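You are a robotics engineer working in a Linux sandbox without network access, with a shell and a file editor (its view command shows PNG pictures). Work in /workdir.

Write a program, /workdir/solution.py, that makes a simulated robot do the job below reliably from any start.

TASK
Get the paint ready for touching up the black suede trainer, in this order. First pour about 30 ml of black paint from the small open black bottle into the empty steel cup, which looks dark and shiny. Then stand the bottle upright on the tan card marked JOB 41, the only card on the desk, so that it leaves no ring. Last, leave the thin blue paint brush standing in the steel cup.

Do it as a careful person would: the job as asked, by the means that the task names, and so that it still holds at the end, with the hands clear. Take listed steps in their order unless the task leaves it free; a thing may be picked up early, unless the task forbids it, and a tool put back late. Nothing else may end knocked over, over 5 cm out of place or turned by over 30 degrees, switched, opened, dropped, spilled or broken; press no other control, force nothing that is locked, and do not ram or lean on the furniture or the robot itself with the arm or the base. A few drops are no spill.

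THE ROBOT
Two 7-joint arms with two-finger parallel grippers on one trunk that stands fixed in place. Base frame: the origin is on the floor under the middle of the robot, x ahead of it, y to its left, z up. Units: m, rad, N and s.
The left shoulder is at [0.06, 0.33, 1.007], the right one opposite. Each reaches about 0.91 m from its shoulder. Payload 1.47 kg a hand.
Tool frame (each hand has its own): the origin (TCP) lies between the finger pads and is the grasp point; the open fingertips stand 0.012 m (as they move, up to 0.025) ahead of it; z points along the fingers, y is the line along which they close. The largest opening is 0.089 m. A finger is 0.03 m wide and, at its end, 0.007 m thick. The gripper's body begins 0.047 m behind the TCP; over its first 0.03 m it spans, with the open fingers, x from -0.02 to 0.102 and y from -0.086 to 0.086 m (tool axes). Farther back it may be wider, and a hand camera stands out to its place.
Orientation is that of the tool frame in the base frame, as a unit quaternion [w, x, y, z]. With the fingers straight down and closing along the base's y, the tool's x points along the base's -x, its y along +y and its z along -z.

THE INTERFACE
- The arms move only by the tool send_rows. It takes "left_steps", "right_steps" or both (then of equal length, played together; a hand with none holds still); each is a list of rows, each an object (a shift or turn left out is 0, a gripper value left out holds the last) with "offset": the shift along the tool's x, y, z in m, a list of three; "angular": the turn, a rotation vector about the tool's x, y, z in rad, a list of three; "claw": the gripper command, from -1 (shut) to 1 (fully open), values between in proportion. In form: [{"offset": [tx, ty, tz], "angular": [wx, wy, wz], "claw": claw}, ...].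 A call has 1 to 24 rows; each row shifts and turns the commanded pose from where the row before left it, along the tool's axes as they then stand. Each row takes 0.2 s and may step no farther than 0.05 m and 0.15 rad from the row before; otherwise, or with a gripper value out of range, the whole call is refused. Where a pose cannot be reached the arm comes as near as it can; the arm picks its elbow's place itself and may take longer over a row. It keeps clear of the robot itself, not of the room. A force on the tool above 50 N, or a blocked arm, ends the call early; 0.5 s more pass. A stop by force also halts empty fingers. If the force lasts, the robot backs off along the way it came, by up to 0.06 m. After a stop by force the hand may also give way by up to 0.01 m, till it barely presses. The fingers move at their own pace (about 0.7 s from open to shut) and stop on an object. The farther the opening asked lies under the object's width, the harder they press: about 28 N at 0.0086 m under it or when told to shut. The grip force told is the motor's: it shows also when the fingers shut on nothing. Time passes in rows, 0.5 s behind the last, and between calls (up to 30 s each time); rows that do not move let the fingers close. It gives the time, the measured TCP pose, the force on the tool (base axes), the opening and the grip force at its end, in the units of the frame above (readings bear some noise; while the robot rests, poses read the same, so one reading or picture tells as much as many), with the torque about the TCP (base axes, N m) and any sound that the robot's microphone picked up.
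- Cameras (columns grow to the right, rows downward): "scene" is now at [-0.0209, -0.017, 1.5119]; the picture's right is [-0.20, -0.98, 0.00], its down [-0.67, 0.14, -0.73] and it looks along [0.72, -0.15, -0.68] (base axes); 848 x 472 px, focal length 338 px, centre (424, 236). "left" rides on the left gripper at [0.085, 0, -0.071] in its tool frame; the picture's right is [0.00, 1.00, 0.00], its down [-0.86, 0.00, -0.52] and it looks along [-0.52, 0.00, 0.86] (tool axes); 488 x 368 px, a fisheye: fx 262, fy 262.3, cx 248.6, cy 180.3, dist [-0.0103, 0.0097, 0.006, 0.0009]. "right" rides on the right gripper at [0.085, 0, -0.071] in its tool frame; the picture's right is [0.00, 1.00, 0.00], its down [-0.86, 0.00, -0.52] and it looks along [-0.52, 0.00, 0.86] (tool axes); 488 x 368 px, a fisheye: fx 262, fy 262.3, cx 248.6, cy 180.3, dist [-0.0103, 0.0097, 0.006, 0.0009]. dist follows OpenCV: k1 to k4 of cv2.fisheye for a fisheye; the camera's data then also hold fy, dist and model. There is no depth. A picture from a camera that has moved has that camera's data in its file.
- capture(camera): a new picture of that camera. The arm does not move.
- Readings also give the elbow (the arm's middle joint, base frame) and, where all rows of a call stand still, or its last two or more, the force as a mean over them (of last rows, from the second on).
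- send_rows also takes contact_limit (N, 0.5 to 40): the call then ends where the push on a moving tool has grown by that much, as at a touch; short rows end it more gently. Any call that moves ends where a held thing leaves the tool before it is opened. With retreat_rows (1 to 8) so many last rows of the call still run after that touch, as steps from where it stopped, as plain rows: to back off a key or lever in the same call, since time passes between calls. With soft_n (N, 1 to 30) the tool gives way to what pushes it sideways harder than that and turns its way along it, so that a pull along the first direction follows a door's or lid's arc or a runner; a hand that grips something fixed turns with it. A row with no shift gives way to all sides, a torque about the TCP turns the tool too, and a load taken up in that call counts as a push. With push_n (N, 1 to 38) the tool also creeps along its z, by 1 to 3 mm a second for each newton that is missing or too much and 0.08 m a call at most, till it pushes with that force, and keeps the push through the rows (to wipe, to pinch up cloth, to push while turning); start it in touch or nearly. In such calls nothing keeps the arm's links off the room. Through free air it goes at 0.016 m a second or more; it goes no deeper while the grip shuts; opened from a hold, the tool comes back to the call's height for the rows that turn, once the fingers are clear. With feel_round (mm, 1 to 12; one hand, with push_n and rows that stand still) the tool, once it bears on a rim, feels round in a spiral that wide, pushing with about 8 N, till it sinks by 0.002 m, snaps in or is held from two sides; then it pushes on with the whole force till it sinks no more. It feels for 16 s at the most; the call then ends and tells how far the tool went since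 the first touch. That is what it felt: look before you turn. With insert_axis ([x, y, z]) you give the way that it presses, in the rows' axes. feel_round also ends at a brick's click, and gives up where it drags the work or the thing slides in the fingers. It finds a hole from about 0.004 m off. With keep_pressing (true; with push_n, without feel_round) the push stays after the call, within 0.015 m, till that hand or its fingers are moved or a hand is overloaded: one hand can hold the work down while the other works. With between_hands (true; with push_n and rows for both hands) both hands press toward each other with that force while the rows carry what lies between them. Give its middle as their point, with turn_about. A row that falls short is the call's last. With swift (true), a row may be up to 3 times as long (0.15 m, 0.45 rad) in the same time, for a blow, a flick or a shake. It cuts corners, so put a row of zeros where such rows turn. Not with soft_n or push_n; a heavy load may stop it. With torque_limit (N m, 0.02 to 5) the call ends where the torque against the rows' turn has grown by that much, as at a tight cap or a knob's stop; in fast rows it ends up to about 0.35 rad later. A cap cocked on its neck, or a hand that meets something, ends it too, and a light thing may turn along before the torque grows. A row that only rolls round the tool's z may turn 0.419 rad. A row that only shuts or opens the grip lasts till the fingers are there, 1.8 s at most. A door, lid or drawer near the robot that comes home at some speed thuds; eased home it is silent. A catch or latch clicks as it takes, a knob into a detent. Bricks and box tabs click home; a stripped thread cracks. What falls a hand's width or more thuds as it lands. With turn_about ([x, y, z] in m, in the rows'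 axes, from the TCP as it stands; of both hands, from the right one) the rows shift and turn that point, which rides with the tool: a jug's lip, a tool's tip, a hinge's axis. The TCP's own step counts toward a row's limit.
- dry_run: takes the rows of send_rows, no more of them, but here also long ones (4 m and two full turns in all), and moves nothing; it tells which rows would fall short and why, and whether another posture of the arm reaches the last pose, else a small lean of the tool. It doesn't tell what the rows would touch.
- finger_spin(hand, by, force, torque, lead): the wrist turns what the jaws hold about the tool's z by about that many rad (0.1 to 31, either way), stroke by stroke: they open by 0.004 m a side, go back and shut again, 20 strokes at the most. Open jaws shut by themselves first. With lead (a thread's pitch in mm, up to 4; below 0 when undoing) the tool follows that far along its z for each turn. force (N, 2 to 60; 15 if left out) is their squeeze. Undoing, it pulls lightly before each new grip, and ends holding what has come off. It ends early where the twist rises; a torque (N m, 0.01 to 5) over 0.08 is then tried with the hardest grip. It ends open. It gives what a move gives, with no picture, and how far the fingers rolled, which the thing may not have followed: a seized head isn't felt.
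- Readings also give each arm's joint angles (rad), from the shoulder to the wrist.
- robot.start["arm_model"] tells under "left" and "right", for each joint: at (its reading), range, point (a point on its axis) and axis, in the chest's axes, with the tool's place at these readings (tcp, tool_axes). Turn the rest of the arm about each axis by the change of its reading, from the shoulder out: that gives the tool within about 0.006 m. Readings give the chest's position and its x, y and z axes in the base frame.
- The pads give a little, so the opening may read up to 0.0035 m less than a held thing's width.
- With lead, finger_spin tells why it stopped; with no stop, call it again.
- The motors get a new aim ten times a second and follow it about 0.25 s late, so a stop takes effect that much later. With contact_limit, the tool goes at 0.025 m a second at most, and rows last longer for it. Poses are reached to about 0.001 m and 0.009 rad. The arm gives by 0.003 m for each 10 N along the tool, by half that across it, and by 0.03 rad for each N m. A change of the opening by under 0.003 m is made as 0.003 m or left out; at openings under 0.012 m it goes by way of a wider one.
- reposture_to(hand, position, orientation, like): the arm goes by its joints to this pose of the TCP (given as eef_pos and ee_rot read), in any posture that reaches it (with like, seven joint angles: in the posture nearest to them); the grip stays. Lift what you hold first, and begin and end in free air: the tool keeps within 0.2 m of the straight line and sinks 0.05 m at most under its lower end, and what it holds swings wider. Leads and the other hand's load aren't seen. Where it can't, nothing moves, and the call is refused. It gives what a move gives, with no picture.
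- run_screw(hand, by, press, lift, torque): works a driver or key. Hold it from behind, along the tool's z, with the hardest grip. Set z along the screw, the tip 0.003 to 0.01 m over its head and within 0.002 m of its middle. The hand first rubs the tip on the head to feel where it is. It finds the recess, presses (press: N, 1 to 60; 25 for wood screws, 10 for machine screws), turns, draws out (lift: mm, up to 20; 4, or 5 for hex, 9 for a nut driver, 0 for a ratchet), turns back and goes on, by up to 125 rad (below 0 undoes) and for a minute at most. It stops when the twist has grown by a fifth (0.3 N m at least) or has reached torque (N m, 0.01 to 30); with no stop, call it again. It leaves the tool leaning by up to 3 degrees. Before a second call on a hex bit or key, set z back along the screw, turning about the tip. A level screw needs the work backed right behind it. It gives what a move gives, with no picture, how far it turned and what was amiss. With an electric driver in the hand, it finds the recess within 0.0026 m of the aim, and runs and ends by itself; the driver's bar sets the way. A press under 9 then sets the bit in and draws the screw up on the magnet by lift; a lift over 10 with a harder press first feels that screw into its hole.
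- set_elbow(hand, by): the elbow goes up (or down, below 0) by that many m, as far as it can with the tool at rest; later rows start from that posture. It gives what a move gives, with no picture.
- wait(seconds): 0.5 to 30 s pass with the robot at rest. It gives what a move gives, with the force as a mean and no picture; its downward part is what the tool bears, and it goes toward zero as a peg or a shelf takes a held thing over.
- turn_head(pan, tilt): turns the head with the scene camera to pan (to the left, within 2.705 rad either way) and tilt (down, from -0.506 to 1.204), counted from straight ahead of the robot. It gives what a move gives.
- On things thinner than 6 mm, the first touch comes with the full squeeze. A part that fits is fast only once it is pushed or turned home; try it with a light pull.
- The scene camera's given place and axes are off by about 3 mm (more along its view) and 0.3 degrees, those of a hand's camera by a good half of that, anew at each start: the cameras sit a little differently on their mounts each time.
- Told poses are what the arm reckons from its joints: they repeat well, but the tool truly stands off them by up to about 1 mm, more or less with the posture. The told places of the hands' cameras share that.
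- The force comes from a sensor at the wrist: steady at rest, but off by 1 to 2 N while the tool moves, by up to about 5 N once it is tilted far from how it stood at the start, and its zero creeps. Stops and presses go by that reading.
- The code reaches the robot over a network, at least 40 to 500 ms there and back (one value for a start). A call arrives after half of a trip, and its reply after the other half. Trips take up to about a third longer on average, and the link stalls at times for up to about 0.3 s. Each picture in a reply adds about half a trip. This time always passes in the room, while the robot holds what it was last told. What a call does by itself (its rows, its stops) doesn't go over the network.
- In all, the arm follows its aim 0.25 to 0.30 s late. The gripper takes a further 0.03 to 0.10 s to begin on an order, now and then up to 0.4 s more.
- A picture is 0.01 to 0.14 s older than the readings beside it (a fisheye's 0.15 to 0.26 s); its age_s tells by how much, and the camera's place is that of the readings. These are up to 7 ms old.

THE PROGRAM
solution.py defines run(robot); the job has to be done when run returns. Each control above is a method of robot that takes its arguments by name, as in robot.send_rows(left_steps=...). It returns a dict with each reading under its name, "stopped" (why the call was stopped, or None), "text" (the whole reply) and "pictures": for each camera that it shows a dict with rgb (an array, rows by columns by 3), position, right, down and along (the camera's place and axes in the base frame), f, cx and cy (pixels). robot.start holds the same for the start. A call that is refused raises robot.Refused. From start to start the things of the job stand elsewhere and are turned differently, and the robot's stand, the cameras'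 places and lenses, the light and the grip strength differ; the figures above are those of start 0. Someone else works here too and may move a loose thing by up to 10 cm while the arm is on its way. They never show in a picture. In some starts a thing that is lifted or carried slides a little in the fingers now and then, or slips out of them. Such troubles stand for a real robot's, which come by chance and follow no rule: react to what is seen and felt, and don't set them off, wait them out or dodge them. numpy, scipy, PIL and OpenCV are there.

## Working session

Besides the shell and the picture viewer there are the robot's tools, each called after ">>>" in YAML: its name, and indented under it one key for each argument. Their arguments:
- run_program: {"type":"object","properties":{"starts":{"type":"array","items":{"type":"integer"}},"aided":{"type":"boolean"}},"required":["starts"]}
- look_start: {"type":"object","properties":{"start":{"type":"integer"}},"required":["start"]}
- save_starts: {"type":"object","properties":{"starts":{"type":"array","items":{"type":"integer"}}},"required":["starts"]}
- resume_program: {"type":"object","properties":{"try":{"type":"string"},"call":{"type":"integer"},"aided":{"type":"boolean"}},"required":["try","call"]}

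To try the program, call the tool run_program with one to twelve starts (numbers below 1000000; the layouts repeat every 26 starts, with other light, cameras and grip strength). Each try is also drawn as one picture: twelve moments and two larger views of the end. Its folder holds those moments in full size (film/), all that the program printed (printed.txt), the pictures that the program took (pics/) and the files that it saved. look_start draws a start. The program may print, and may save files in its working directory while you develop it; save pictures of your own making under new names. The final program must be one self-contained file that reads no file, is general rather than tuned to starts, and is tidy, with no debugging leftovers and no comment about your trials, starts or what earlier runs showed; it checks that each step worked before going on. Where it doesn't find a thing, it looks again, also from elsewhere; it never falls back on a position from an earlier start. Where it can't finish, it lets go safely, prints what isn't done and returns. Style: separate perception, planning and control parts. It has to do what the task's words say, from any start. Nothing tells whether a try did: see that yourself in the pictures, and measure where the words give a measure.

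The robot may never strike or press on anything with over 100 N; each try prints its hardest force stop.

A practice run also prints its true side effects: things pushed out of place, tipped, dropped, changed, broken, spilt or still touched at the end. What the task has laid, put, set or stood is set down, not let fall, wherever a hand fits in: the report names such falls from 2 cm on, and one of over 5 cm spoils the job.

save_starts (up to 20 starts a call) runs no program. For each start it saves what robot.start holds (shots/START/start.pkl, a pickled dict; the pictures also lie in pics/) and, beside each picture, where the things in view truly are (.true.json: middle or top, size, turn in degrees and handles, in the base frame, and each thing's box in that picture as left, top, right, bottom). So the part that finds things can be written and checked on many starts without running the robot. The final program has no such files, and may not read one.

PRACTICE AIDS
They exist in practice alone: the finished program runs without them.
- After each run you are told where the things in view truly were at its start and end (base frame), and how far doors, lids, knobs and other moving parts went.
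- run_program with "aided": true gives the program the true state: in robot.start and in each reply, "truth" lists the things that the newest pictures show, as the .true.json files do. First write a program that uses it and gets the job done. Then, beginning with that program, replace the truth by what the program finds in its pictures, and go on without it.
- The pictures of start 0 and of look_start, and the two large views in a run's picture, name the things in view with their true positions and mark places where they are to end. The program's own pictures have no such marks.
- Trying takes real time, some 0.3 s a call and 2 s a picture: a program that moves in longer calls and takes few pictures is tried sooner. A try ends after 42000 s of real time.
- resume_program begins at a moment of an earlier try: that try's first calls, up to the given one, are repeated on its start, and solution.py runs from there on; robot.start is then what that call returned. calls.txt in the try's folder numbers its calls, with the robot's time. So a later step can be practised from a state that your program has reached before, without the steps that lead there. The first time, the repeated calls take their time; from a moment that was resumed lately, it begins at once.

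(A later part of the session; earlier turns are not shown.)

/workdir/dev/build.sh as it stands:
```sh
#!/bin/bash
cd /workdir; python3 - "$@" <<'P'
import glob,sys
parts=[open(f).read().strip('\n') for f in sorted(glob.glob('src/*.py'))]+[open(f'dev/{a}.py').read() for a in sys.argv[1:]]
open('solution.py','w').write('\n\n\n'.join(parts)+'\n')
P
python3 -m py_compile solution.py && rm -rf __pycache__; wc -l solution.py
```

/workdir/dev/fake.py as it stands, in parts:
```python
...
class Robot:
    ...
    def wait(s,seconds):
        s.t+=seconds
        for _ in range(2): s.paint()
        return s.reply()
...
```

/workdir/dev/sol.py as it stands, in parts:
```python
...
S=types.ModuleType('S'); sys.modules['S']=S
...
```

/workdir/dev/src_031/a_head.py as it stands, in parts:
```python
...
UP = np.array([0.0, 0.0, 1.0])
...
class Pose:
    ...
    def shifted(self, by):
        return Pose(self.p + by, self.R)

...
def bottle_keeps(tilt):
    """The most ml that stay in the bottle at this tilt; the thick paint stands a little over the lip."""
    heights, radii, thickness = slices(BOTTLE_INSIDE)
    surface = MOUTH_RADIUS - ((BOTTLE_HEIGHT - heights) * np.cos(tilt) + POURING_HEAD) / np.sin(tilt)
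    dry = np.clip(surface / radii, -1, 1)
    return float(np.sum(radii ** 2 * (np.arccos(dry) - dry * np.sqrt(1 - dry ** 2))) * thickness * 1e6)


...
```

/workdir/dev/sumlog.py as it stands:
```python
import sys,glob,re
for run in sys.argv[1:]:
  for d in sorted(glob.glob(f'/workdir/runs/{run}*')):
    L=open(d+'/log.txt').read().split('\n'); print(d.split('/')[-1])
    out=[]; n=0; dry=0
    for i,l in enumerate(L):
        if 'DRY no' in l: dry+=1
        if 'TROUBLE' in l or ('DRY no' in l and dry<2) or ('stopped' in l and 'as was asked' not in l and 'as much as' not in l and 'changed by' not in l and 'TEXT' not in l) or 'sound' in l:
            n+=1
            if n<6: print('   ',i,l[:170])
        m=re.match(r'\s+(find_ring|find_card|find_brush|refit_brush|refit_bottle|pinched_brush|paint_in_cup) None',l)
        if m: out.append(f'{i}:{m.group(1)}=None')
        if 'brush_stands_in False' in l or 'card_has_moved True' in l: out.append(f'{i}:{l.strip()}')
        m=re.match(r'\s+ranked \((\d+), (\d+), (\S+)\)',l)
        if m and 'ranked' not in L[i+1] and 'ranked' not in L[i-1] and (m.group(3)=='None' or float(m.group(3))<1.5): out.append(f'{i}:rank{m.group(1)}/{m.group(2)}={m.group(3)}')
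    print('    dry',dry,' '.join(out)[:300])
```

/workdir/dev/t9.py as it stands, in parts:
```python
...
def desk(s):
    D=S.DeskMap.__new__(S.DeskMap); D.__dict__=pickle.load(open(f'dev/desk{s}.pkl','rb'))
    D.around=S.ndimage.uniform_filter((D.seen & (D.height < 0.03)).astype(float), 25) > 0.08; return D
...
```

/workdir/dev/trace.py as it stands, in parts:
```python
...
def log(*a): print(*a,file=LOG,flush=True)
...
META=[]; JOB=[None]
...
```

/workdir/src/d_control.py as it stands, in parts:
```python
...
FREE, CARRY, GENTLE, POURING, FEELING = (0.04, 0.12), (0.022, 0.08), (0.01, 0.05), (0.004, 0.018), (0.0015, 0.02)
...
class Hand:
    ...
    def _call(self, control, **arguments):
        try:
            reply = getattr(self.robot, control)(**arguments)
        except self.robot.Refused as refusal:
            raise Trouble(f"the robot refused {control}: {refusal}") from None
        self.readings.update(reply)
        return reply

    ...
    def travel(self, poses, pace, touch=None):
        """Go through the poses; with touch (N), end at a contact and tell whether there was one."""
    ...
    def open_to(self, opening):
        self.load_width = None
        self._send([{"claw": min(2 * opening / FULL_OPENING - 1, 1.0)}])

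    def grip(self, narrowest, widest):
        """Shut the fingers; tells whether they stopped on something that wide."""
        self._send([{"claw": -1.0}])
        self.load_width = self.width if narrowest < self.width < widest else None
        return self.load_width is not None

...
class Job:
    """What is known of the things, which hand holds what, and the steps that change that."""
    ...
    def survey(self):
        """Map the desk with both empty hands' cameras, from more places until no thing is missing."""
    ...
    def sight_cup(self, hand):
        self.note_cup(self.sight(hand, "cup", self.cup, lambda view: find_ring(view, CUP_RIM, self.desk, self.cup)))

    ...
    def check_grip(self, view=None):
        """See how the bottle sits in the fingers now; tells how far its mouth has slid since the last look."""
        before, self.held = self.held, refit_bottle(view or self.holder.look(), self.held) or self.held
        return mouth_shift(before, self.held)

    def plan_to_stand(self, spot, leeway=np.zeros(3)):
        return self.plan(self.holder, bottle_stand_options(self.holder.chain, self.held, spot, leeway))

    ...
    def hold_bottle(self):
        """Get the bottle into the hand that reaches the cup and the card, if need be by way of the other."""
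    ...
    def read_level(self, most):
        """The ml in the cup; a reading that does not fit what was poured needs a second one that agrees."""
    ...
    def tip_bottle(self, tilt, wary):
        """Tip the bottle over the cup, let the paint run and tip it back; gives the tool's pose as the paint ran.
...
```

>>> run_program:
  starts: [222,225,61,66,240,241]
  aided: true

```text
start 222: the program ran to its end; ended at 444 s after 233 calls; force stops 0; side effects: none; picture: runs/031_start222/film.png
truly, at the start (base frame, m): black paint bottle middle [0.594, 0.396, 0.737], turned 142.0 degrees; steel cup middle [0.541, -0.33, 0.746], turned 156.0 degrees; job board middle [0.891, -0.199, 0.701], turned 142.0 degrees; paint brush middle [0.558, 0.117, 0.712], turned 131.0 degrees; suede trainer middle [0.569, -0.075, 0.756], turned 125.0 degrees; black paint cap middle [0.49, 0.215, 0.709], turned 15.0 degrees; phone middle [0.554, 0.135, 0.704], turned 1.0 degrees
truly, at the end (base frame, m): black paint bottle middle [0.892, -0.197, 0.739], turned 173.0 degrees; steel cup middle [0.541, -0.33, 0.746], turned 156.0 degrees; job board middle [0.891, -0.199, 0.701], turned 142.0 degrees; paint brush middle [0.561, -0.332, 0.795], turned 172.0 degrees; sauce cap middle [0.697, 0.386, 0.902], turned -78.0 degrees; sauce bottle middle [0.697, 0.386, 0.804], turned -78.0 degrees; flask cap middle [0.802, 0.381, 0.881], turned -78.0 degrees; stud box lid middle [0.595, 0.31, 0.728], turned 1.0 degrees
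truly, parts that move: brass key turns from -100 (shut) to 100 (open) degrees: -0 at the start, -0 to -0 on the way, -0 at the end; drawer key turns from -100 (shut) to 100 (open) degrees: 0 at the start, 0 to 0 on the way, 0 at the end; padlock key turns from 0 (shut) to 90 (open) degrees: -0 at the start, -0 to -0 on the way, -0 at the end; padlock shackle turns from 0 (shut) to -180 (open) degrees: -183.6 at the start, -183.7 to -183.6 on the way, -183.7 at the end; ticket button slides from 0 (shut) to 2 (open) mm: -0 at the start, -0 to -0 on the way, -0 at the end; find button slides from 0 (shut) to 1 (open) mm: -0 at the start, -0 to -0 on the way, -0 at the end; lock button slides from 0 (shut) to 1 (open) mm: -0 at the start, -0 to -0 on the way, -0 at the end; unlock button slides from 0 (shut) to 1 (open) mm: -0 at the start, -0 to -0 on the way, -0 at the end
gauge 0.0 t 219
dip 76.6 True
gauge 15.7 t 261
dip 84.3 True
gauge 25.5 t 304
dip 86.9 True
gauge 30.0 t 347
About 30 ml are in the cup.
Done.

start 225: the program ran to its end; ended at 438 s after 216 calls; force stops 0; side effects: none; picture: runs/031_start225/film.png
truly, at the start (base frame, m): black paint bottle middle [0.863, 0.315, 0.737], turned -12.0 degrees; steel cup middle [0.568, -0.254, 0.746], turned 134.0 degrees; job board middle [0.784, -0.399, 0.701], turned -106.0 degrees; paint brush middle [0.689, 0.112, 0.712], turned 86.0 degrees; suede trainer middle [0.562, -0.031, 0.756], turned 80.0 degrees
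truly, at the end (base frame, m): black paint bottle middle [0.782, -0.401, 0.739], turned -151.0 degrees; steel cup middle [0.568, -0.254, 0.746], turned 134.0 degrees; job board middle [0.784, -0.399, 0.701], turned -106.0 degrees; paint brush middle [0.586, -0.257, 0.788], turned 174.0 degrees
truly, parts that move: padlock key turns from 0 (shut) to 90 (open) degrees: -0 at the start, -0 to -0 on the way, -0 at the end; brass key turns from -100 (shut) to 100 (open) degrees: -0 at the start, -0 to -0 on the way, -0 at the end; drawer key turns from -100 (shut) to 100 (open) degrees: 0 at the start, 0 to 0 on the way, 0 at the end; ticket button slides from 0 (shut) to 2 (open) mm: -0 at the start, -0 to -0 on the way, -0 at the end; key ring turns from -20 (shut) to 150 (open) degrees: -1.2 at the start, -1.2 to -1.2 on the way, -1.2 at the end; padlock key ring turns from -120 (shut) to 120 (open) degrees: -3.8 at the start, -3.8 to -3.7 on the way, -3.7 at the end; lock button slides from 0 (shut) to 1 (open) mm: -0 at the start, -0 to -0 on the way, -0 at the end; unlock button slides from 0 (shut) to 1 (open) mm: -0 at the start, -0 to -0 on the way, -0 at the end
gauge 0.0 t 202
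dip 76.6 True
gauge 23.2 t 247
dip 80.9 True
gauge 27.4 t 291
dip 82.4 True
gauge 29.6 t 336
About 30 ml are in the cup.
Done.

start 61: the program ran to its end; ended at 474 s after 257 calls; force stops 0; side effects: none; picture: runs/031_start61/film.png
truly, at the start (base frame, m): black paint bottle middle [0.547, 0.395, 0.737], turned 173.0 degrees; steel cup middle [0.729, -0.302, 0.746], turned 79.0 degrees; job board middle [0.774, -0.16, 0.701], turned 86.0 degrees; paint brush middle [0.558, 0.117, 0.712], turned 131.0 degrees; black paint cap middle [0.49, 0.215, 0.709], turned 15.0 degrees; phone middle [0.554, 0.135, 0.704], turned 1.0 degrees; motorbike key middle [0.51, 0.243, 0.705], turned 170.0 degrees; sauce cap middle [0.697, 0.386, 0.902], turned -78.0 degrees; padlock key middle [0.582, 0.199, 0.713], turned to -0.0 degrees (shut 0.0, open 90.0); key remote middle [0.526, 0.288, 0.707], turned 46.0 degrees; brass key middle [0.565, 0.259, 0.706], turned to -0.0 degrees (shut -100.0, open 100.0); stud box lid middle [0.595, 0.31, 0.728], turned 1.0 degrees; padlock middle [0.632, 0.197, 0.711], turned -3.0 degrees; drawer key middle [0.568, 0.272, 0.701], turned to 0.0 degrees (shut -100.0, open 100.0); empty sachet middle [0.615, 0.136, 0.701], its own corners [[0.6, 0.113, 0.7], [0.63, 0.114, 0.7], [0.629, 0.159, 0.7], [0.599, 0.158, 0.7]], 100% lying open; ticket button middle [0.754, 0.048, 0.801], slid to -0.0 (shut 0.0, open 0.002)
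truly, at the end (base frame, m): black paint bottle middle [0.784, -0.16, 0.739], turned 109.0 degrees; steel cup middle [0.729, -0.302, 0.746], turned 79.0 degrees; job board middle [0.774, -0.16, 0.701], turned 86.0 degrees; paint brush middle [0.745, -0.311, 0.788], turned 153.0 degrees; sauce cap middle [0.697, 0.386, 0.902], turned -78.0 degrees; sauce bottle middle [0.697, 0.386, 0.804], turned -78.0 degrees; flask cap middle [0.802, 0.381, 0.881], turned -78.0 degrees; stud box lid middle [0.595, 0.31, 0.728], turned 1.0 degrees
truly, parts that move: padlock key turns from 0 (shut) to 90 (open) degrees: -0 at the start, -0 to -0 on the way, -0 at the end; brass key turns from -100 (shut) to 100 (open) degrees: -0 at the start, -0 to -0 on the way, -0 at the end; drawer key turns from -100 (shut) to 100 (open) degrees: 0 at the start, 0 to 0 on the way, 0 at the end; ticket button slides from 0 (shut) to 2 (open) mm: -0 at the start, -0 to -0 on the way, -0 at the end; padlock shackle turns from 0 (shut) to -180 (open) degrees: -183.6 at the start, -183.6 to -183.6 on the way, -183.6 at the end; unlock button slides from 0 (shut) to 1 (open) mm: -0 at the start, -0 to -0 on the way, -0 at the end; find button slides from 0 (shut) to 1 (open) mm: -0 at the start, -0 to -0 on the way, -0 at the end; lock button slides from 0 (shut) to 1 (open) mm: -0 at the start, -0 to -0 on the way, -0 at the end
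gauge 0.0 t 211
dip 76.6 True
gauge 21.3 t 252
dip 81.7 True
gauge 22.5 t 293
dip 84.9 True
gauge 25.5 t 335
dip 84.6 True
gauge 28.5 t 377
About 29 ml are in the cup.
Done.

start 66: the program ran to its end; ended at 417 s after 217 calls; force stops 0; side effects: none; picture: runs/031_start66/film.png
truly, at the start (base frame, m): black paint bottle middle [0.594, 0.396, 0.737], turned 142.0 degrees; steel cup middle [0.541, -0.33, 0.746], turned 156.0 degrees; job board middle [0.891, -0.199, 0.701], turned 142.0 degrees; paint brush middle [0.558, 0.117, 0.712], turned 131.0 degrees; black paint cap middle [0.49, 0.215, 0.709], turned 15.0 degrees; phone middle [0.554, 0.135, 0.704], turned 1.0 degrees; suede trainer middle [0.569, -0.075, 0.756], turned 125.0 degrees; motorbike key middle [0.51, 0.243, 0.705], turned 170.0 degrees; padlock key middle [0.582, 0.199, 0.713], turned to -0.0 degrees (shut 0.0, open 90.0); empty sachet middle [0.615, 0.136, 0.701], its own corners [[0.6, 0.113, 0.7], [0.63, 0.114, 0.7], [0.629, 0.159, 0.7], [0.599, 0.158, 0.7]], 100% lying open
truly, at the end (base frame, m): black paint bottle middle [0.896, -0.2, 0.739], turned 112.0 degrees; steel cup middle [0.541, -0.33, 0.746], turned 156.0 degrees; job board middle [0.891, -0.199, 0.701], turned 142.0 degrees; paint brush middle [0.558, -0.337, 0.788], turned 156.0 degrees; sauce cap middle [0.697, 0.386, 0.902], turned -78.0 degrees; sauce bottle middle [0.697, 0.386, 0.804], turned -78.0 degrees; flask cap middle [0.802, 0.381, 0.881], turned -78.0 degrees; stud box lid middle [0.595, 0.31, 0.728], turned 1.0 degrees
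truly, parts that move: padlock key turns from 0 (shut) to 90 (open) degrees: -0 at the start, -0 to -0 on the way, -0 at the end; brass key turns from -100 (shut) to 100 (open) degrees: -0 at the start, -0 to -0 on the way, -0 at the end; drawer key turns from -100 (shut) to 100 (open) degrees: 0 at the start, 0 to 0 on the way, 0 at the end; padlock shackle turns from 0 (shut) to -180 (open) degrees: -183.6 at the start, -183.7 to -183.6 on the way, -183.7 at the end; ticket button slides from 0 (shut) to 2 (open) mm: -0 at the start, -0 to -0 on the way, -0 at the end; unlock button slides from 0 (shut) to 1 (open) mm: -0 at the start, -0 to -0 on the way, -0 at the end; find button slides from 0 (shut) to 1 (open) mm: -0 at the start, -0 to -0 on the way, -0 at the end; lock button slides from 0 (shut) to 1 (open) mm: -0 at the start, -0 to -0 on the way, -0 at the end
gauge 0.0 t 190
dip 76.6 True
gauge 14.3 t 232
dip 86.8 True
gauge 26.6 t 275
dip 89.3 True
gauge 28.5 t 318
About 29 ml are in the cup.
Done.

start 240: the program ran to its end; ended at 603 s after 282 calls; force stops 0; side effects: none; picture: runs/031_start240/film.png
truly, at the start (base frame, m): black paint bottle middle [0.504, 0.378, 0.737], turned 0.0 degrees; steel cup middle [0.551, -0.327, 0.746], turned -157.0 degrees; job board middle [0.874, -0.053, 0.701], turned -54.0 degrees; paint brush middle [0.558, 0.167, 0.712], turned 131.0 degrees; black paint cap middle [0.49, 0.265, 0.709], turned 15.0 degrees
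truly, at the end (base frame, m): black paint bottle middle [0.863, -0.062, 0.739], turned -116.0 degrees; steel cup middle [0.551, -0.327, 0.746], turned -157.0 degrees; job board middle [0.874, -0.053, 0.701], turned -54.0 degrees; paint brush middle [0.569, -0.331, 0.788], turned 173.0 degrees; sauce cap middle [0.697, 0.436, 0.902], turned -78.0 degrees; sauce bottle middle [0.697, 0.436, 0.804], turned -78.0 degrees; stud box lid middle [0.595, 0.36, 0.728], turned 1.0 degrees; flask cap middle [0.802, 0.431, 0.881], turned -78.0 degrees; key remote middle [0.526, 0.338, 0.707], turned 46.0 degrees; key bunch middle [0.569, 0.325, 0.703], turned 0.0 degrees; drawer key middle [0.568, 0.322, 0.701], turned to 0.0 degrees (shut -100.0, open 100.0); brass key middle [0.565, 0.309, 0.706], turned to -0.0 degrees (shut -100.0, open 100.0); stud box middle [0.671, 0.361, 0.728], turned 1.0 degrees
truly, parts that move: brass key turns from -100 (shut) to 100 (open) degrees: -0 at the start, -0 to -0 on the way, -0 at the end; padlock key turns from 0 (shut) to 90 (open) degrees: -0 at the start, -0 to -0 on the way, -0 at the end; drawer key turns from -100 (shut) to 100 (open) degrees: 0 at the start, 0 to 0 on the way, 0 at the end; ticket button slides from 0 (shut) to 2 (open) mm: -0 at the start, -0 to -0 on the way, -0 at the end; padlock shackle turns from 0 (shut) to -180 (open) degrees: -183.6 at the start, -183.6 to -183.6 on the way, -183.6 at the end; lock button slides from 0 (shut) to 1 (open) mm: -0 at the start, -0 to -0 on the way, -0 at the end; unlock button slides from 0 (shut) to 1 (open) mm: -0 at the start, -0 to -0 on the way, -0 at the end; find button slides from 0 (shut) to 1 (open) mm: -0 at the start, -0 to -0 on the way, -0 at the end
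gauge 0.0 t 210
dip 76.6 True
gauge 11.7 t 257
dip 87.6 False
gauge 11.7 t 282
dip 87.6 True
gauge 25.9 t 333
dip 90.3 True
gauge 26.2 t 382
dip 90.5 True
gauge 25.9 t 431
dip 93.9 True
gauge 28.5 t 482
About 29 ml are in the cup.
Done.

start 241: the program ran to its end; ended at 422 s after 215 calls; force stops 0; side effects: none; picture: runs/031_start241/film.png
truly, at the start (base frame, m): black paint bottle middle [0.53, 0.377, 0.737], turned 164.0 degrees; steel cup middle [0.509, -0.343, 0.746], turned -54.0 degrees; job board middle [0.848, -0.091, 0.701], turned 139.0 degrees; paint brush middle [0.558, 0.117, 0.712], turned 131.0 degrees; black paint cap middle [0.49, 0.215, 0.709], turned 15.0 degrees; suede trainer middle [0.569, -0.075, 0.756], turned 125.0 degrees; phone middle [0.554, 0.135, 0.704], turned 1.0 degrees; motorbike key middle [0.51, 0.243, 0.705], turned 170.0 degrees; padlock key middle [0.582, 0.199, 0.713], turned to -0.0 degrees (shut 0.0, open 90.0); key remote middle [0.526, 0.288, 0.707], turned 46.0 degrees; brass key middle [0.565, 0.259, 0.706], turned to -0.0 degrees (shut -100.0, open 100.0); empty sachet middle [0.615, 0.136, 0.701], its own corners [[0.6, 0.113, 0.7], [0.63, 0.114, 0.7], [0.629, 0.159, 0.7], [0.599, 0.158, 0.7]], 100% lying open; key bunch middle [0.569, 0.275, 0.703], turned 0.0 degrees; padlock middle [0.632, 0.197, 0.711], turned -3.0 degrees
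truly, at the end (base frame, m): black paint bottle middle [0.846, -0.098, 0.739], turned 127.0 degrees; steel cup middle [0.509, -0.343, 0.746], turned -54.0 degrees; job board middle [0.848, -0.091, 0.701], turned 139.0 degrees; paint brush middle [0.526, -0.349, 0.788], turned 161.0 degrees; sauce cap middle [0.697, 0.386, 0.902], turned -78.0 degrees; sauce bottle middle [0.697, 0.386, 0.804], turned -78.0 degrees; flask cap middle [0.802, 0.381, 0.881], turned -78.0 degrees; stud box lid middle [0.595, 0.31, 0.728], turned 1.0 degrees
truly, parts that move: padlock key turns from 0 (shut) to 90 (open) degrees: -0 at the start, -0 to -0 on the way, -0 at the end; brass key turns from -100 (shut) to 100 (open) degrees: -0 at the start, -0 to -0 on the way, -0 at the end; drawer key turns from -100 (shut) to 100 (open) degrees: 0 at the start, 0 to 0 on the way, 0 at the end; padlock shackle turns from 0 (shut) to -180 (open) degrees: -183.6 at the start, -183.6 to -183.6 on the way, -183.6 at the end; ticket button slides from 0 (shut) to 2 (open) mm: -0 at the start, -0 to -0 on the way, -0 at the end; unlock button slides from 0 (shut) to 1 (open) mm: -0 at the start, -0 to -0 on the way, -0 at the end; find button slides from 0 (shut) to 1 (open) mm: -0 at the start, -0 to -0 on the way, -0 at the end; lock button slides from 0 (shut) to 1 (open) mm: -0 at the start, -0 to -0 on the way, -0 at the end
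gauge 0.0 t 190
dip 76.6 True
gauge 12.0 t 233
dip 88.4 True
gauge 26.2 t 278
dip 90.9 True
gauge 28.5 t 322
About 29 ml are in the cup.
Done.
```

```bash
cd /workdir; rm -rf dev/src_031; cp -r src dev/src_031; python3 dev/sumlog.py 031 | cut -c1-200; python3 - <<'E'
import re,glob,numpy as np
for d in sorted(glob.glob('/workdir/runs/031_start*')):
    print(d[-8:],end=''); who=None
    for l in open(d+'/log.txt'):
        m=re.match(r'\s+VIEW \d+ \w+ (\w+)\s+black paint bottle\[.*?\]t(\d+)',l)
        if m: who,tt=m[1],int(m[2])
        elif l.startswith('DIP'): print('\n   ',l.strip(),end=' ')
        elif l.startswith('GAUGE'): print('->',l.split()[1],end='')
        elif who=='let_run' and 'refit_bottle' in l:
            m=re.search(r"'tilt', ([\d.]+)",l); print(f"{tt}/{m[1] if m else None}",end=' ')
        elif who=='let_run' and 'send_rows' in l: print('m',end=' ')
    print()
E
```

```text
031_start222
    110 172.0 r send_rows p[ 0.4848 -0.2444  0.7905] w0.0340 F[-0.8, -0.9, 0.0] q[-1.15  0.46  1.31  2.67 -2.43  0.72  2.35] stopped in row 8 (right hand): the held thing left th
    131 TROUBLE the right hand is losing its hold ['pick_bottle', 'grip_bottle', 'travel', 'wait', '_check_load']
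    dry 0 
031_start225
    dry 0 
031_start240
    dry 0 
031_start241
    dry 0 
031_start61
    110 165.8 r send_rows p[ 0.4866 -0.2208  0.7966] w0.0331 F[-0.8, -2.5, -3.5] q[-1.47  1.4   1.32  2.33 -0.82  0.75 -1.17] stopped in row 8 (right hand): the held thing left t
    130 TROUBLE the right hand is losing its hold ['pick_bottle', 'grip_bottle', 'travel', 'wait', '_check_load']
    dry 0 327:find_brush=None
031_start66
    dry 0 
start222-> 0.0
    DIP 76.6 71/71.4 m 76/76.3 76/76.0 m m m m m -> 15.7
    DIP 84.3 79/79.4 m 85/85.5 85/83.9 m m m m m -> 25.5
    DIP 86.9 82/82.6 m 88/86.6 88/86.8 m m m m m -> 30.0
start225-> 0.0
    DIP 76.6 71/71.0 m 77/77.1 77/77.0 m m m m m -> 23.2
    DIP 80.9 75/74.8 m 81/80.4 81/80.3 m m m m m -> 27.4
    DIP 82.4 77/76.6 m 82/81.8 82/81.9 m m m m m -> 29.6
start240-> 0.0
    DIP 76.6 71/72.2 m 76/77.1 76/76.7 m m m m m -> 11.7
    DIP 87.6 -> 11.7
    DIP 87.6 81/82.2 m 87/87.8 87/88.3 m m m m m -> 25.9
    DIP 90.3 80/82.4 m 86/88.3 86/88.5 m m m m m -> 26.2
    DIP 90.5 81/85.7 m 87/91.0 87/88.6 m m m m m -> 25.9
    DIP 93.9 84/89.0 m 90/94.6 90/104.2 m m m m m m -> 28.5
start241-> 0.0
    DIP 76.6 70/71.7 m 76/77.6 76/78.0 m m m m m -> 12.0
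    DIP 88.4 82/83.4 m 87/88.8 87/88.8 m m m m m -> 26.2
    DIP 90.9 84/86.0 m 90/91.5 90/91.5 m m m m m -> 28.5
_start61-> 0.0
    DIP 76.6 72/72.1 m 78/77.5 78/77.5 m m m m m -> 21.3
    DIP 81.7 72/74.6 m 78/79.5 78/79.5 m m m m m -> 22.5
    DIP 84.9 74/76.1 m 80/81.9 80/82.2 m m m m m -> 25.5
    DIP 84.6 77/80.3 m 83/85.2 83/85.0 m m m m m -> 28.5
_start66-> 0.0
    DIP 76.6 69/71.4 m 76/77.2 76/76.6 m m m m m -> 14.3
    DIP 86.8 79/81.3 m 86/85.5 86/85.2 m m m m m -> 26.6
    DIP 89.3 82/83.6 m 88/89.5 88/87.9 m m m m m -> 28.5
```

```bash
cd /workdir; cat dev/t26.py; python3 - <<'E'
import sys; sys.path.insert(0,'/workdir/dev')
from sol import *
import re
X=[]
for d in sorted(glob.glob('/workdir/runs/031_start*')):
    who=None; tt=None; rows=[]
    for l in open(d+'/log.txt'):
        m=re.match(r'\s+VIEW \d+ \w+ let_run\s+black paint bottle\[.*?\]t(\d+)',l)
        if m: tt=int(m[1])
        elif l.startswith('GAUGE') and tt: rows.append((tt,float(l.split()[1]))); tt=None
    print(d[-8:],[(t,g,round(g+S.bottle_keeps(np.radians(t)),1)) for t,g in rows])
E
```

```text
from t15 import *
def gauge_views(runs):
    for run in runs:
        if run in('012','013'):
            fs=sorted(glob.glob(f'runs/{run}_start0/pics/*right.png'))[-19:]; D=run_desk('011_start0')
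            yield run,[(load(fs[i],None),np.array([0.73,-0.335,D.z]),D,f'{i}') for i in(3,4,5,9,10,11,15,16,17)]
        else:
            D=run_desk(run); yield run,[(v,v.m['cup'],D,v.m['tag']) for v in run_views(run,who=['look_into_cup','view_into_cup'],fingers=False)]
if __name__=='__main__':
  ims=[];lab=[]
  for run,vs in gauge_views(sys.argv[1:]):
    row=[]
    for v,c0,D,tag in vs:
        cup=S.find_ring(v,S.CUP_RIM,D,c0,0.03)
        if cup is None: continue
        far=S.heading_of(cup-v.eye)
        hs=np.arange(-0.016,0.036,0.00025); rad=np.interp(hs,*S.CUP_INSIDE)+0.0003; a=far+np.linspace(1.0,-1.0,80)
        P=cup+hs[::-1,None,None]*S.UP+rad[::-1,None,None]*S.level(a)[None]
        im=v.sample(v.rgb,P)[0]; prof=im[:,16:64].mean((1,2))
        im=(255*np.clip(im/255,0,1)**0.55).astype(np.uint8)[...,::-1].copy()
        pl=np.zeros((208,50,3),np.uint8)
        cv2.polylines(pl,[np.c_[prof/prof[:-20].max()*48,np.arange(len(prof))].astype(np.int32)],False,(255,255,255))
        im=np.hstack([im,pl])
        for k in range(23,208,40): im[k,:6]=(0,255,0); im[k,78:84]=(0,255,0)
        ml=S.paint_in_cup(v,cup,-3,60) if len(S.paint_in_cup.__code__.co_varnames[:S.paint_in_cup.__code__.co_argcount])>2 else S.paint_in_cup(v,cup)
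        row.append((im,f"{run[-2:]} {tag[:4]} {ml if ml is None else round(ml,1)}"))
    row=(row+[(np.zeros((208,130,3),np.uint8),'')]*12)[:9 if run in('012','013') else 6]; ims+=[r[0] for r in row]; lab+=[r[1] for r in row]
  mont(ims,12,'dev/m.png',1.0,lab)
start222 [(76, 15.7, 56.8), (85, 25.5, 49.5), (88, 30.0, 48.8)]
start225 [(77, 23.2, 62.3), (81, 27.4, 58.8), (82, 29.6, 59.1)]
start240 [(76, 11.7, 52.8), (87, 25.9, 46.4), (86, 26.2, 48.4), (87, 25.9, 46.4), (90, 28.5, 44.1)]
start241 [(76, 12.0, 53.1), (87, 26.2, 46.7), (90, 28.5, 44.1)]
_start61 [(78, 21.3, 58.4), (78, 22.5, 59.6), (80, 25.5, 58.8), (83, 28.5, 56.1)]
_start66 [(76, 14.3, 55.4), (86, 26.6, 48.8), (88, 28.5, 47.3)]
```

View /workdir/runs/031_start240/film.png

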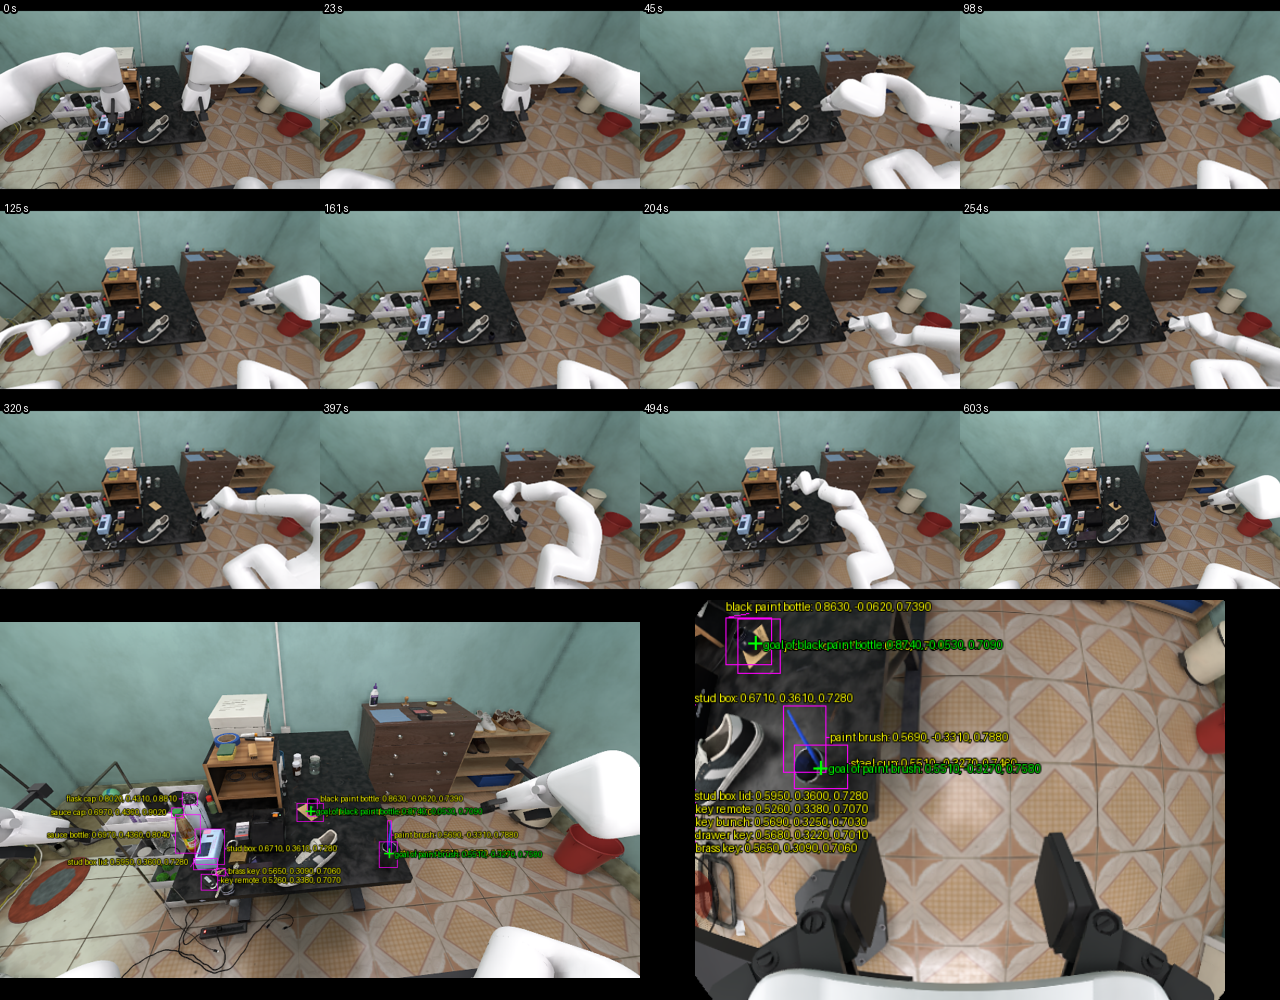

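```bash
cd /workdir; ls dev | tr '\n' ' '; echo; grep -il "weigh\|densit\|grams" dev/*.py runs/*/solution.py runs/*/printed.txt | head -20; ls runs | cut -c1-3 | uniq | tr '\n' ' '; for r in 003 004 005 006 009 010 012 013; do echo "== $r"; head -c 900 $(ls -d runs/${r}_* | head -1)/printed.txt; done; grep -h -o '"name": "[^"]*\(cup\|paint bottle\)[^}]*' shots/0/pics/*scene*.true.json | cut -c1-400
```

```text
base.py both.sh build.sh c13.npy c15.npy c17.npy c20.npy c22.npy c23.npy cam.py desk13.pkl desk15.pkl desk17.pkl desk20.pkl desk22.pkl desk23.pkl drytest.py e1.py e2.py e3.py e4.py e5.py e6.py e60.py e61.py e62.py e63.py e7.py ed.py fake.py ikdata.py kin.py lib.py m.png mont.py mp.py posttest.py pourdata.py probe_body.py slips.py sliptest.py sol.py solution_011.py solution_022.py src_011 src_016 src_020 src_026 src_029 src_031 sumlog.py t1.py t10.py t11.py t12.py t13.py t14.py t15.py t16.py t17.py t18.py t19.py t2.py t20.py t21.py t22.py t23.py t24.py t25.py t26.py t27.py t28.py t29.py t3.py t30.py t31.py t32.py t33.py t34.py t35.py t36.py t4.py t40.py t41.py t42.py t43.py t44.py t45.py t46.py t47.py t48.py t49.py t5.py t50.py t51.py t6.py t60.py t61.py t62.py t63.py t7.py t8.py t9.py tab.py trace.py why.py 
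dev/cam.py
dev/lib.py
dev/solution_011.py
dev/solution_022.py
runs/005_start0/solution.py
runs/006_start7/solution.py
runs/007_start1/solution.py
runs/007_start13/solution.py
runs/007_start15/solution.py
runs/007_start23/solution.py
runs/007_start4/solution.py
runs/007_start6/solution.py
runs/008_start13/solution.py
runs/008_start15/solution.py
runs/008_start17/solution.py
runs/008_start20/solution.py
runs/008_start22/solution.py
runs/008_start23/solution.py
runs/009_start0/solution.py
runs/010_start0/solution.py
002 004 005 006 007 008 009 010 011 012 013 014 015 016 017 018 019 020 021 022 023 024 025 026 027 028 029 030 031 == 003
== 004
[{'name': 'black paint bottle', 'centre': [0.544, 0.384, 0.737], 'size': [0.048, 0.048, 0.074], 'yaw': 101.0, 'tilt': 0, 'foot_top_z': [0.7, 0.774]}, {'name': 'steel cup', 'centre': [0.73, -0.335, 0.746], 'size': [0.054, 0.052, 0.092], 'yaw': 158.0, 'tilt': 0, 'foot_top_z': [0.7, 0.792]}, {'name': 'job board', 'centre': [0.826, -0.113, 0.701], 'size': [0.075, 0.11, 0.002], 'yaw': 148.0, 'tilt': 0, 'foot_top_z': [0.7, 0.702]}, {'name': 'paint brush', 'centre': [0.558, 0.117, 0.712], 'size': [0.185, 0.008, 0.007], 'yaw': 131.0, 'tilt': 22, 'foot_top_z': [0.707, 0.717]}, {'name': 'suede trainer', 'centre': [0.569, -0.075, 0.756], 'size': [0.282, 0.096, 0.113], 'yaw': 125.0, 'tilt': 0, 'foot_top_z': [0.7, 0.813]}, {'name': 'black paint cap', 'centre': [0.49, 0.215, 0.709], 'size': [0.043, 0.043, 0.018], 'yaw': 15.0, 'tilt': 180, 'foot_top_z': [0.7, 0.718]}]
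['Refused', 'start']
2.6 [0.1, 0.0== 005
rep left [0.4436, 0.3845, 0.9862] [-0.946, -0.86, 0.738, 2.69, 0.941, 0.796, -0.737] 3.1
rep right [0.4502, -0.25, 1.0507] [0.812, -0.77, -0.737, 2.52, 0.073, 0.787, -0.963] 5.6
move left [0.484 0.379 0.846] err [ 0.0004 -0.0011  0.001 ] 0.0 t 7.1 q [-1.086, -0.106, 1.19, 2.67, 1.255, -0.01, -1.042]
move left [0.514 0.381 0.794] err [-0.0002  0.0007 -0.0004] 0.0019 t 8.3 q [-0.766, 0.312, 0.845, 2.608, 0.913, -0.347, -0.878]
move left [0.544 0.384 0.742] err [ 0.      0.0007 -0.0005] 0.0019 t 10.4 q [-0.667, 0.595, 0.726, 2.468, 0.817, -0.501, -0.904]
  w 16.2 [0.22, 0.39, 0.88] [0.24, 0.23, -0.06]
  w 21.8 [0.21, 0.46, 0.87] [0.26, 0.21, -0.04]
  w 27.4 [0.25, 0.49, 0.85] [0.26, 0.21, -0.05]
grip left 0.0476 27.6
move left [0.544 0.384 0.772] err [ 0.0002 -0.0003  0.0002] 0.0 t 30.9 q [-0.623, 0.447, 0.7, 2.484, 0.918, -0.384, -0.927]
  w 36.5 [0.24, 0.55, -0.01] [0.23, 0.21, -0.07]
  w== 006
rep left [0.4302, 0.3766, 0.9872] [0.93, -1.089, -0.866, 2.634, -1.031, 1.098, 0.717] 4.3
rep right [0.5002, -0.5503, 1.0496] [-0.429, -0.272, -0.112, 2.258, 0.354, 0.726, -0.763] 7.0
move left [0.488 0.373 0.833] err [-0.0003  0.0013 -0.0008] 0.0028 t 8.6 q [1.328, -0.782, -1.56, 2.588, -1.548, 0.637, 1.037]
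move left [0.53  0.377 0.742] err [0.0005 0.0005 0.0009] 0.0028 t 11.2 q [1.716, -0.955, -1.965, 2.382, -1.89, 0.649, 1.232]
grip left 0.0471 27.8
move left [0.53  0.377 0.772] err [-0.0004 -0.0003 -0.0002] 0.0 t 14.3 q [1.656, -0.895, -1.878, 2.412, -1.778, 0.646, 1.171]
move left [0.5   0.377 0.912] err [ 0.0001 -0.0004  0.0005] 0.0 t 16.5 q [1.194, -0.829, -1.267, 2.529, -1.243, 0.799, 0.833]
move left [ 0.5   -0.19   0.912] err [ 0.0051  0.0022 -0.0005] 0.0108 t 24.1 q [3.056, -1.339, -1.52, 1.597, -1.616, 1.267, 0.696]
move left [ 0.5   -0.19   0.752] err [0.0043 0.0022 0.1589]== 009
Not done: the bottle could not be gripped
== 010
Not done: there is no free spot that both hands reach
== 012
move right [ 0.714 -0.335  0.882] err [0.001  0.0029 0.0005] 0.0098 t 5.2 q [-0.119, 0.452, 0.019, 2.039, -0.667, -0.105, 0.578]
move right [ 0.714 -0.335  0.802] err [-0.0002 -0.0017  0.0005] 0.0047 t 6.9 q [0.11, 0.654, -0.25, 2.019, -0.579, -0.311, 0.595]
move right [ 0.714 -0.335  0.747] err [ 0.0001  0.     -0.0007] 0.0022 t 9.5 q [0.169, 0.819, -0.305, 1.97, -0.492, -0.415, 0.576]
move right [ 0.692 -0.335  0.747] err [-0.0001  0.0004  0.0011] 0.0022 t 11.9 q [0.216, 0.782, -0.349, 2.068, -0.461, -0.469, 0.557]
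move right [ 0.669 -0.335  0.747] err [ 0.0002 -0.0006 -0.0003] 0.0078 t 14.3 q [0.246, 0.756, -0.379, 2.155, -0.443, -0.529, 0.532]
move right [ 0.649 -0.335  0.794] err [-0.0001  0.0007 -0.0006] 0.0026 t 16.8 q [0.278, 0.574, -0.405, 2.285, -0.459, -0.473, 0.513]
move right [ 0.624 -0.335  0.862] err [-0.0011 -0.0002  0.0005] 0.0022 t 19.6 q [0.265, 0.298, -0.398, 2.409, -== 013
move right [ 0.714 -0.335  0.882] err [0.0005 0.0001 0.0004] 0.0035 t 339.0 q [-0.133, 0.449, 0.033, 2.035, -0.67, -0.089, 0.581]
move right [ 0.714 -0.335  0.802] err [0.0003 0.0002 0.0005] 0.007 t 340.6 q [0.127, 0.66, -0.265, 2.018, -0.586, -0.319, 0.607]
move right [ 0.714 -0.335  0.747] err [ 0.0005  0.0002 -0.0005] 0.0062 t 343.2 q [0.166, 0.82, -0.307, 1.969, -0.508, -0.422, 0.588]
move right [ 0.692 -0.335  0.747] err [-0.0003 -0.0009  0.0009] 0.0046 t 345.6 q [0.22, 0.784, -0.358, 2.068, -0.473, -0.475, 0.564]
move right [ 0.669 -0.335  0.747] err [-0.0002  0.0001 -0.0001] 0.003 t 348.1 q [0.265, 0.759, -0.394, 2.159, -0.436, -0.531, 0.541]
move right [ 0.649 -0.335  0.794] err [-0.001   0.0001 -0.0009] 0.0072 t 350.7 q [0.274, 0.579, -0.407, 2.285, -0.476, -0.485, 0.525]
move right [ 0.624 -0.335  0.862] err [0.0002 0.0003 0.0003] 0.003 t 353.5 q [0.26, 0.3, -0.394, 2.4, -0.552"name": "black paint bottle", "centre": [0.544, 0.384, 0.737], "size": [0.048, 0.048, 0.074], "yaw": 101.0, "tilt": 0, "foot_top_z": [0.7, 0.774], "box": [213, 321, 241, 350]
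"name": "steel cup", "centre": [0.73, -0.335, 0.746], "size": [0.054, 0.052, 0.092], "yaw": 158.0, "tilt": 0, "foot_top_z": [0.7, 0.792], "box": [464, 231, 483, 259]ls: cannot access 'runs/003_*': No such file or directory
head: cannot open '/printed.txt' for reading: No such file or directory
```

```bash
cd /workdir; cat > dev/weigh.py <<'E'
def run(robot):
    job=Job(robot); job.survey(); hand=job.hold_bottle(); spot=job.bottle.copy(); job.sight_cup(hand)
    def fz(s=3.0):
        r=hand._call('wait',seconds=s); return (r.get(hand.name+'_mean force') or r[hand.name+'_wrist_force'])[2]
    def weigh():
        above,down=job.plan_to_stand(spot).poses
        hand.travel([above],CARRY); hand.travel([down.shifted(0.012*UP)],GENTLE); hand.travel([down.shifted(-0.015*UP)],FEELING,touch=2.5)
        low=hand.pose; out=[]
        for k in range(3):
            hand.open_to(0.058); hand.wait(0.5); a=fz(); hand.grip(0.04,0.052); hand.travel([low.shifted(0.004*UP)],FEELING); hand.wait(0.5); b=fz()
            hand.travel([low],FEELING); out+=[a,b]
        hand.open_to(0.058); hand.wait(0.5); out.append(fz()); hand.grip(0.04,0.052); hand.travel([above],GENTLE); job.check_grip()
        out=np.array(out); return np.round((0.5*(out[:-2:2]+out[2::2])-out[1::2])/9.81*1000,1)
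    print('g',weigh()); job.sight_cup(hand); job.read_level(70)
    for t in (76,82,88,94,100,108):
        job.tip_bottle(np.radians(t),False); job.left_at_most=bottle_keeps(np.radians(t))+8
        job.poured=job.read_level(75); print('tilt',t,'model keeps',round(bottle_keeps(np.radians(t)),1),'g',weigh()); job.sight_cup(hand)
    pickle.dump(META,open('meta.pkl','wb'))
    pickle.dump({k:(v.astype(np.float32) if getattr(v,'dtype',0)==float and v.ndim else v) for k,v in JOB[0].desk.__dict__.items()},open('desk.pkl','wb'))
E
dev/build.sh trace weigh; grep -n " w " runs/005_start0/printed.txt | head -20 | cut -c1-80
```

```text
1828 solution.py
6:  w 16.2 [0.22, 0.39, 0.88] [0.24, 0.23, -0.06]
7:  w 21.8 [0.21, 0.46, 0.87] [0.26, 0.21, -0.04]
8:  w 27.4 [0.25, 0.49, 0.85] [0.26, 0.21, -0.05]
11:  w 36.5 [0.24, 0.55, -0.01] [0.23, 0.21, -0.07]
12:  w 42.2 [0.25, 0.52, -0.07] [0.26, 0.19, -0.07]
13:  w 47.8 [0.26, 0.51, -0.06] [0.29, 0.2, -0.1]
22:  w 66.9 [-1.08, -0.1, -0.63] [0.49, 0.35, 0.17]
23:  w 68.5 [-1.11, -0.09, -0.6] [0.49, 0.37, 0.17]
24:  w 70.1 [-1.11, -0.08, -0.58] [0.46, 0.36, 0.18]
25:  w 71.8 [-1.1, -0.08, -0.58] [0.45, 0.34, 0.16]
26:  w 73.4 [-1.09, -0.11, -0.58] [0.43, 0.35, 0.16]
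27:  w 75.0 [-1.11, -0.11, -0.57] [0.45, 0.35, 0.16]
28:  w 76.6 [-1.11, -0.09, -0.57] [0.44, 0.36, 0.15]
29:  w 78.2 [-1.12, -0.09, -0.57] [0.44, 0.36, 0.16]
30:  w 79.9 [-1.11, -0.09, -0.6] [0.47, 0.36, 0.18]
31:  w 81.5 [-1.11, -0.1, -0.61] [0.45, 0.38, 0.17]
32:  w 92.1 [-1.07, -0.08, -0.61] [0.45, 0.4, 0.14]
33:  w 102.7 [-0.95, -0.03, -0.64] [0.45, 0.39, 0.13]
34:  w 113.3 [-0.9, 0.03, -0.61] [0.46, 0.38, 0.12]
35:  w 124.0 [-0.87, 0.02, -0.58] [0.46, 0.37, 0.11]
```

>>> run_program:
  starts: [217,228]
  aided: true

```text
start 217: the program ran to its end; ended at 994 s after 497 calls; force stops 0; side effects: black paint is still touched; picture: runs/032_start217/film.png
truly, at the start (base frame, m): black paint bottle middle [0.547, 0.395, 0.737], turned 173.0 degrees; steel cup middle [0.729, -0.302, 0.746], turned 79.0 degrees; job board middle [0.774, -0.16, 0.701], turned 86.0 degrees; paint brush middle [0.558, 0.117, 0.712], turned 131.0 degrees; black paint cap middle [0.49, 0.215, 0.709], turned 15.0 degrees; suede trainer middle [0.569, -0.075, 0.756], turned 125.0 degrees; phone middle [0.554, 0.135, 0.704], turned 1.0 degrees; sauce cap middle [0.697, 0.386, 0.902], turned -78.0 degrees; motorbike key middle [0.51, 0.243, 0.705], turned 170.0 degrees; padlock key middle [0.582, 0.199, 0.713], turned to -0.0 degrees (shut 0.0, open 90.0); key remote middle [0.526, 0.288, 0.707], turned 46.0 degrees; brass key middle [0.565, 0.259, 0.706], turned to -0.0 degrees (shut -100.0, open 100.0); stud box lid middle [0.595, 0.31, 0.728], turned 1.0 degrees; padlock middle [0.632, 0.197, 0.711], turned -3.0 degrees; key bunch middle [0.569, 0.275, 0.703], turned 0.0 degrees; empty sachet middle [0.615, 0.136, 0.701], its own corners [[0.6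, 0.113, 0.7], [0.63, 0.114, 0.7], [0.629, 0.159, 0.7], [0.599, 0.158, 0.7]], 100% lying open
truly, at the end (base frame, m): black paint bottle middle [0.669, -0.411, 0.899], turned 140.0 degrees; steel cup middle [0.729, -0.302, 0.746], turned 79.0 degrees; job board middle [0.774, -0.16, 0.701], turned 86.0 degrees; paint brush middle [0.558, 0.117, 0.712], turned 131.0 degrees; sauce cap middle [0.697, 0.386, 0.902], turned -78.0 degrees; suede trainer middle [0.569, -0.075, 0.756], turned 125.0 degrees; sauce bottle middle [0.697, 0.386, 0.804], turned -78.0 degrees; flask cap middle [0.802, 0.381, 0.881], turned -78.0 degrees; stud box lid middle [0.595, 0.31, 0.728], turned 1.0 degrees
truly, parts that move: padlock key turns from 0 (shut) to 90 (open) degrees: -0 at the start, -0 to -0 on the way, -0 at the end; brass key turns from -100 (shut) to 100 (open) degrees: -0 at the start, -0 to -0 on the way, -0 at the end; drawer key turns from -100 (shut) to 100 (open) degrees: 0 at the start, 0 to 0 on the way, 0 at the end; padlock shackle turns from 0 (shut) to -180 (open) degrees: -183.6 at the start, -183.6 to -183.6 on the way, -183.6 at the end; ticket button slides from 0 (shut) to 2 (open) mm: -0 at the start, -0 to -0 on the way, -0 at the end; find button slides from 0 (shut) to 1 (open) mm: -0 at the start, -0 to -0 on the way, -0 at the end; lock button slides from 0 (shut) to 1 (open) mm: -0 at the start, -0 to -0 on the way, -0 at the end; key ring turns from -20 (shut) to 150 (open) degrees: -1.2 at the start, -1.2 to -1.2 on the way, -1.2 at the end
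g [114.2 133.  139.7]
gauge 0.0 t 261
dip 76.0 True
gauge 23.2 t 303
tilt 76 model keeps 41.1 g [71.4 66.8 84.6]
dip 82.0 True
gauge 30.0 t 424
tilt 82 model keeps 29.5 g [67.3 45.4 83.1]
dip 88.0 True
gauge 37.3 t 547
tilt 88 model keeps 18.8 g [35.2 65.7 62.7]
dip 94.0 True
gauge 43.9 t 669
tilt 94 model keeps 9.7 g [56.1 63.2 23.4]
dip 100.0 True
gauge 47.0 t 793
tilt 100 model keeps 3.3 g [43.8 52.5 57.6]
dip 108.0 True
gauge 48.6 t 917
tilt 108 model keeps 0.8 g [73.9 61.7 83.1]

start 228: the program ran to its end; ended at 955 s after 505 calls; force stops 0; side effects: black paint is still touched; picture: runs/032_start228/film.png
truly, at the start (base frame, m): black paint bottle middle [0.513, 0.316, 0.737], turned 88.0 degrees; steel cup middle [0.527, -0.364, 0.746], turned 140.0 degrees; job board middle [0.883, -0.111, 0.701], turned 98.0 degrees; paint brush middle [0.558, 0.067, 0.712], turned 131.0 degrees; suede trainer middle [0.569, -0.125, 0.756], turned 125.0 degrees; black paint cap middle [0.49, 0.165, 0.709], turned 15.0 degrees; sauce cap middle [0.697, 0.336, 0.902], turned -78.0 degrees; motorbike key middle [0.51, 0.193, 0.705], turned 170.0 degrees
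truly, at the end (base frame, m): black paint bottle middle [0.475, -0.255, 0.897], turned 41.0 degrees; steel cup middle [0.527, -0.364, 0.746], turned 140.0 degrees; job board middle [0.883, -0.111, 0.701], turned 98.0 degrees; paint brush middle [0.558, 0.067, 0.712], turned 131.0 degrees; suede trainer middle [0.569, -0.125, 0.756], turned 125.0 degrees; sauce cap middle [0.697, 0.336, 0.902], turned -78.0 degrees; ticket button middle [0.754, -0.002, 0.801], slid to -0.0 (shut 0.0, open 0.002); phone middle [0.554, 0.085, 0.704], turned 1.0 degrees; ticket printer middle [0.726, 0.028, 0.751], turned 0.0 degrees; empty sachet middle [0.615, 0.086, 0.701], its own corners [[0.6, 0.063, 0.7], [0.63, 0.064, 0.7], [0.629, 0.109, 0.7], [0.599, 0.108, 0.7]], 100% lying open; sauce bottle middle [0.697, 0.336, 0.804], turned -78.0 degrees
truly, parts that move: brass key turns from -100 (shut) to 100 (open) degrees: -0 at the start, -0 to -0 on the way, -0 at the end; drawer key turns from -100 (shut) to 100 (open) degrees: 0 at the start, 0 to 0 on the way, 0 at the end; padlock key turns from 0 (shut) to 90 (open) degrees: -0 at the start, -0 to -0 on the way, -0 at the end; padlock shackle turns from 0 (shut) to -180 (open) degrees: -183.6 at the start, -183.6 to -183.6 on the way, -183.6 at the end; lock button slides from 0 (shut) to 1 (open) mm: -0 at the start, -0 to -0 on the way, -0 at the end; ticket button slides from 0 (shut) to 2 (open) mm: -0 at the start, -0 to -0 on the way, -0 at the end; unlock button slides from 0 (shut) to 1 (open) mm: -0 at the start, -0 to -0 on the way, -0 at the end; find button slides from 0 (shut) to 1 (open) mm: -0 at the start, -0 to -0 on the way, -0 at the end
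g [105.5 104.  114.7]
gauge 0.0 t 248
dip 76.0 True
gauge 13.2 t 288
tilt 76 model keeps 41.1 g [79.5 87.2 65.2]
dip 82.0 True
gauge 22.1 t 404
tilt 82 model keeps 29.5 g [61.2 72.4 65.2]
dip 88.0 True
gauge 29.3 t 524
tilt 88 model keeps 18.8 g [71.9 53.5 52. ]
dip 94.0 True
gauge 36.5 t 642
tilt 94 model keeps 9.7 g [49.9 54.5 38.7]
dip 100.0 True
gauge 40.4 t 761
tilt 100 model keeps 3.3 g [51.  41.8 47.9]
dip 108.0 True
gauge 42.3 t 882
tilt 108 model keeps 0.8 g [36.7 47.9 27. ]
```

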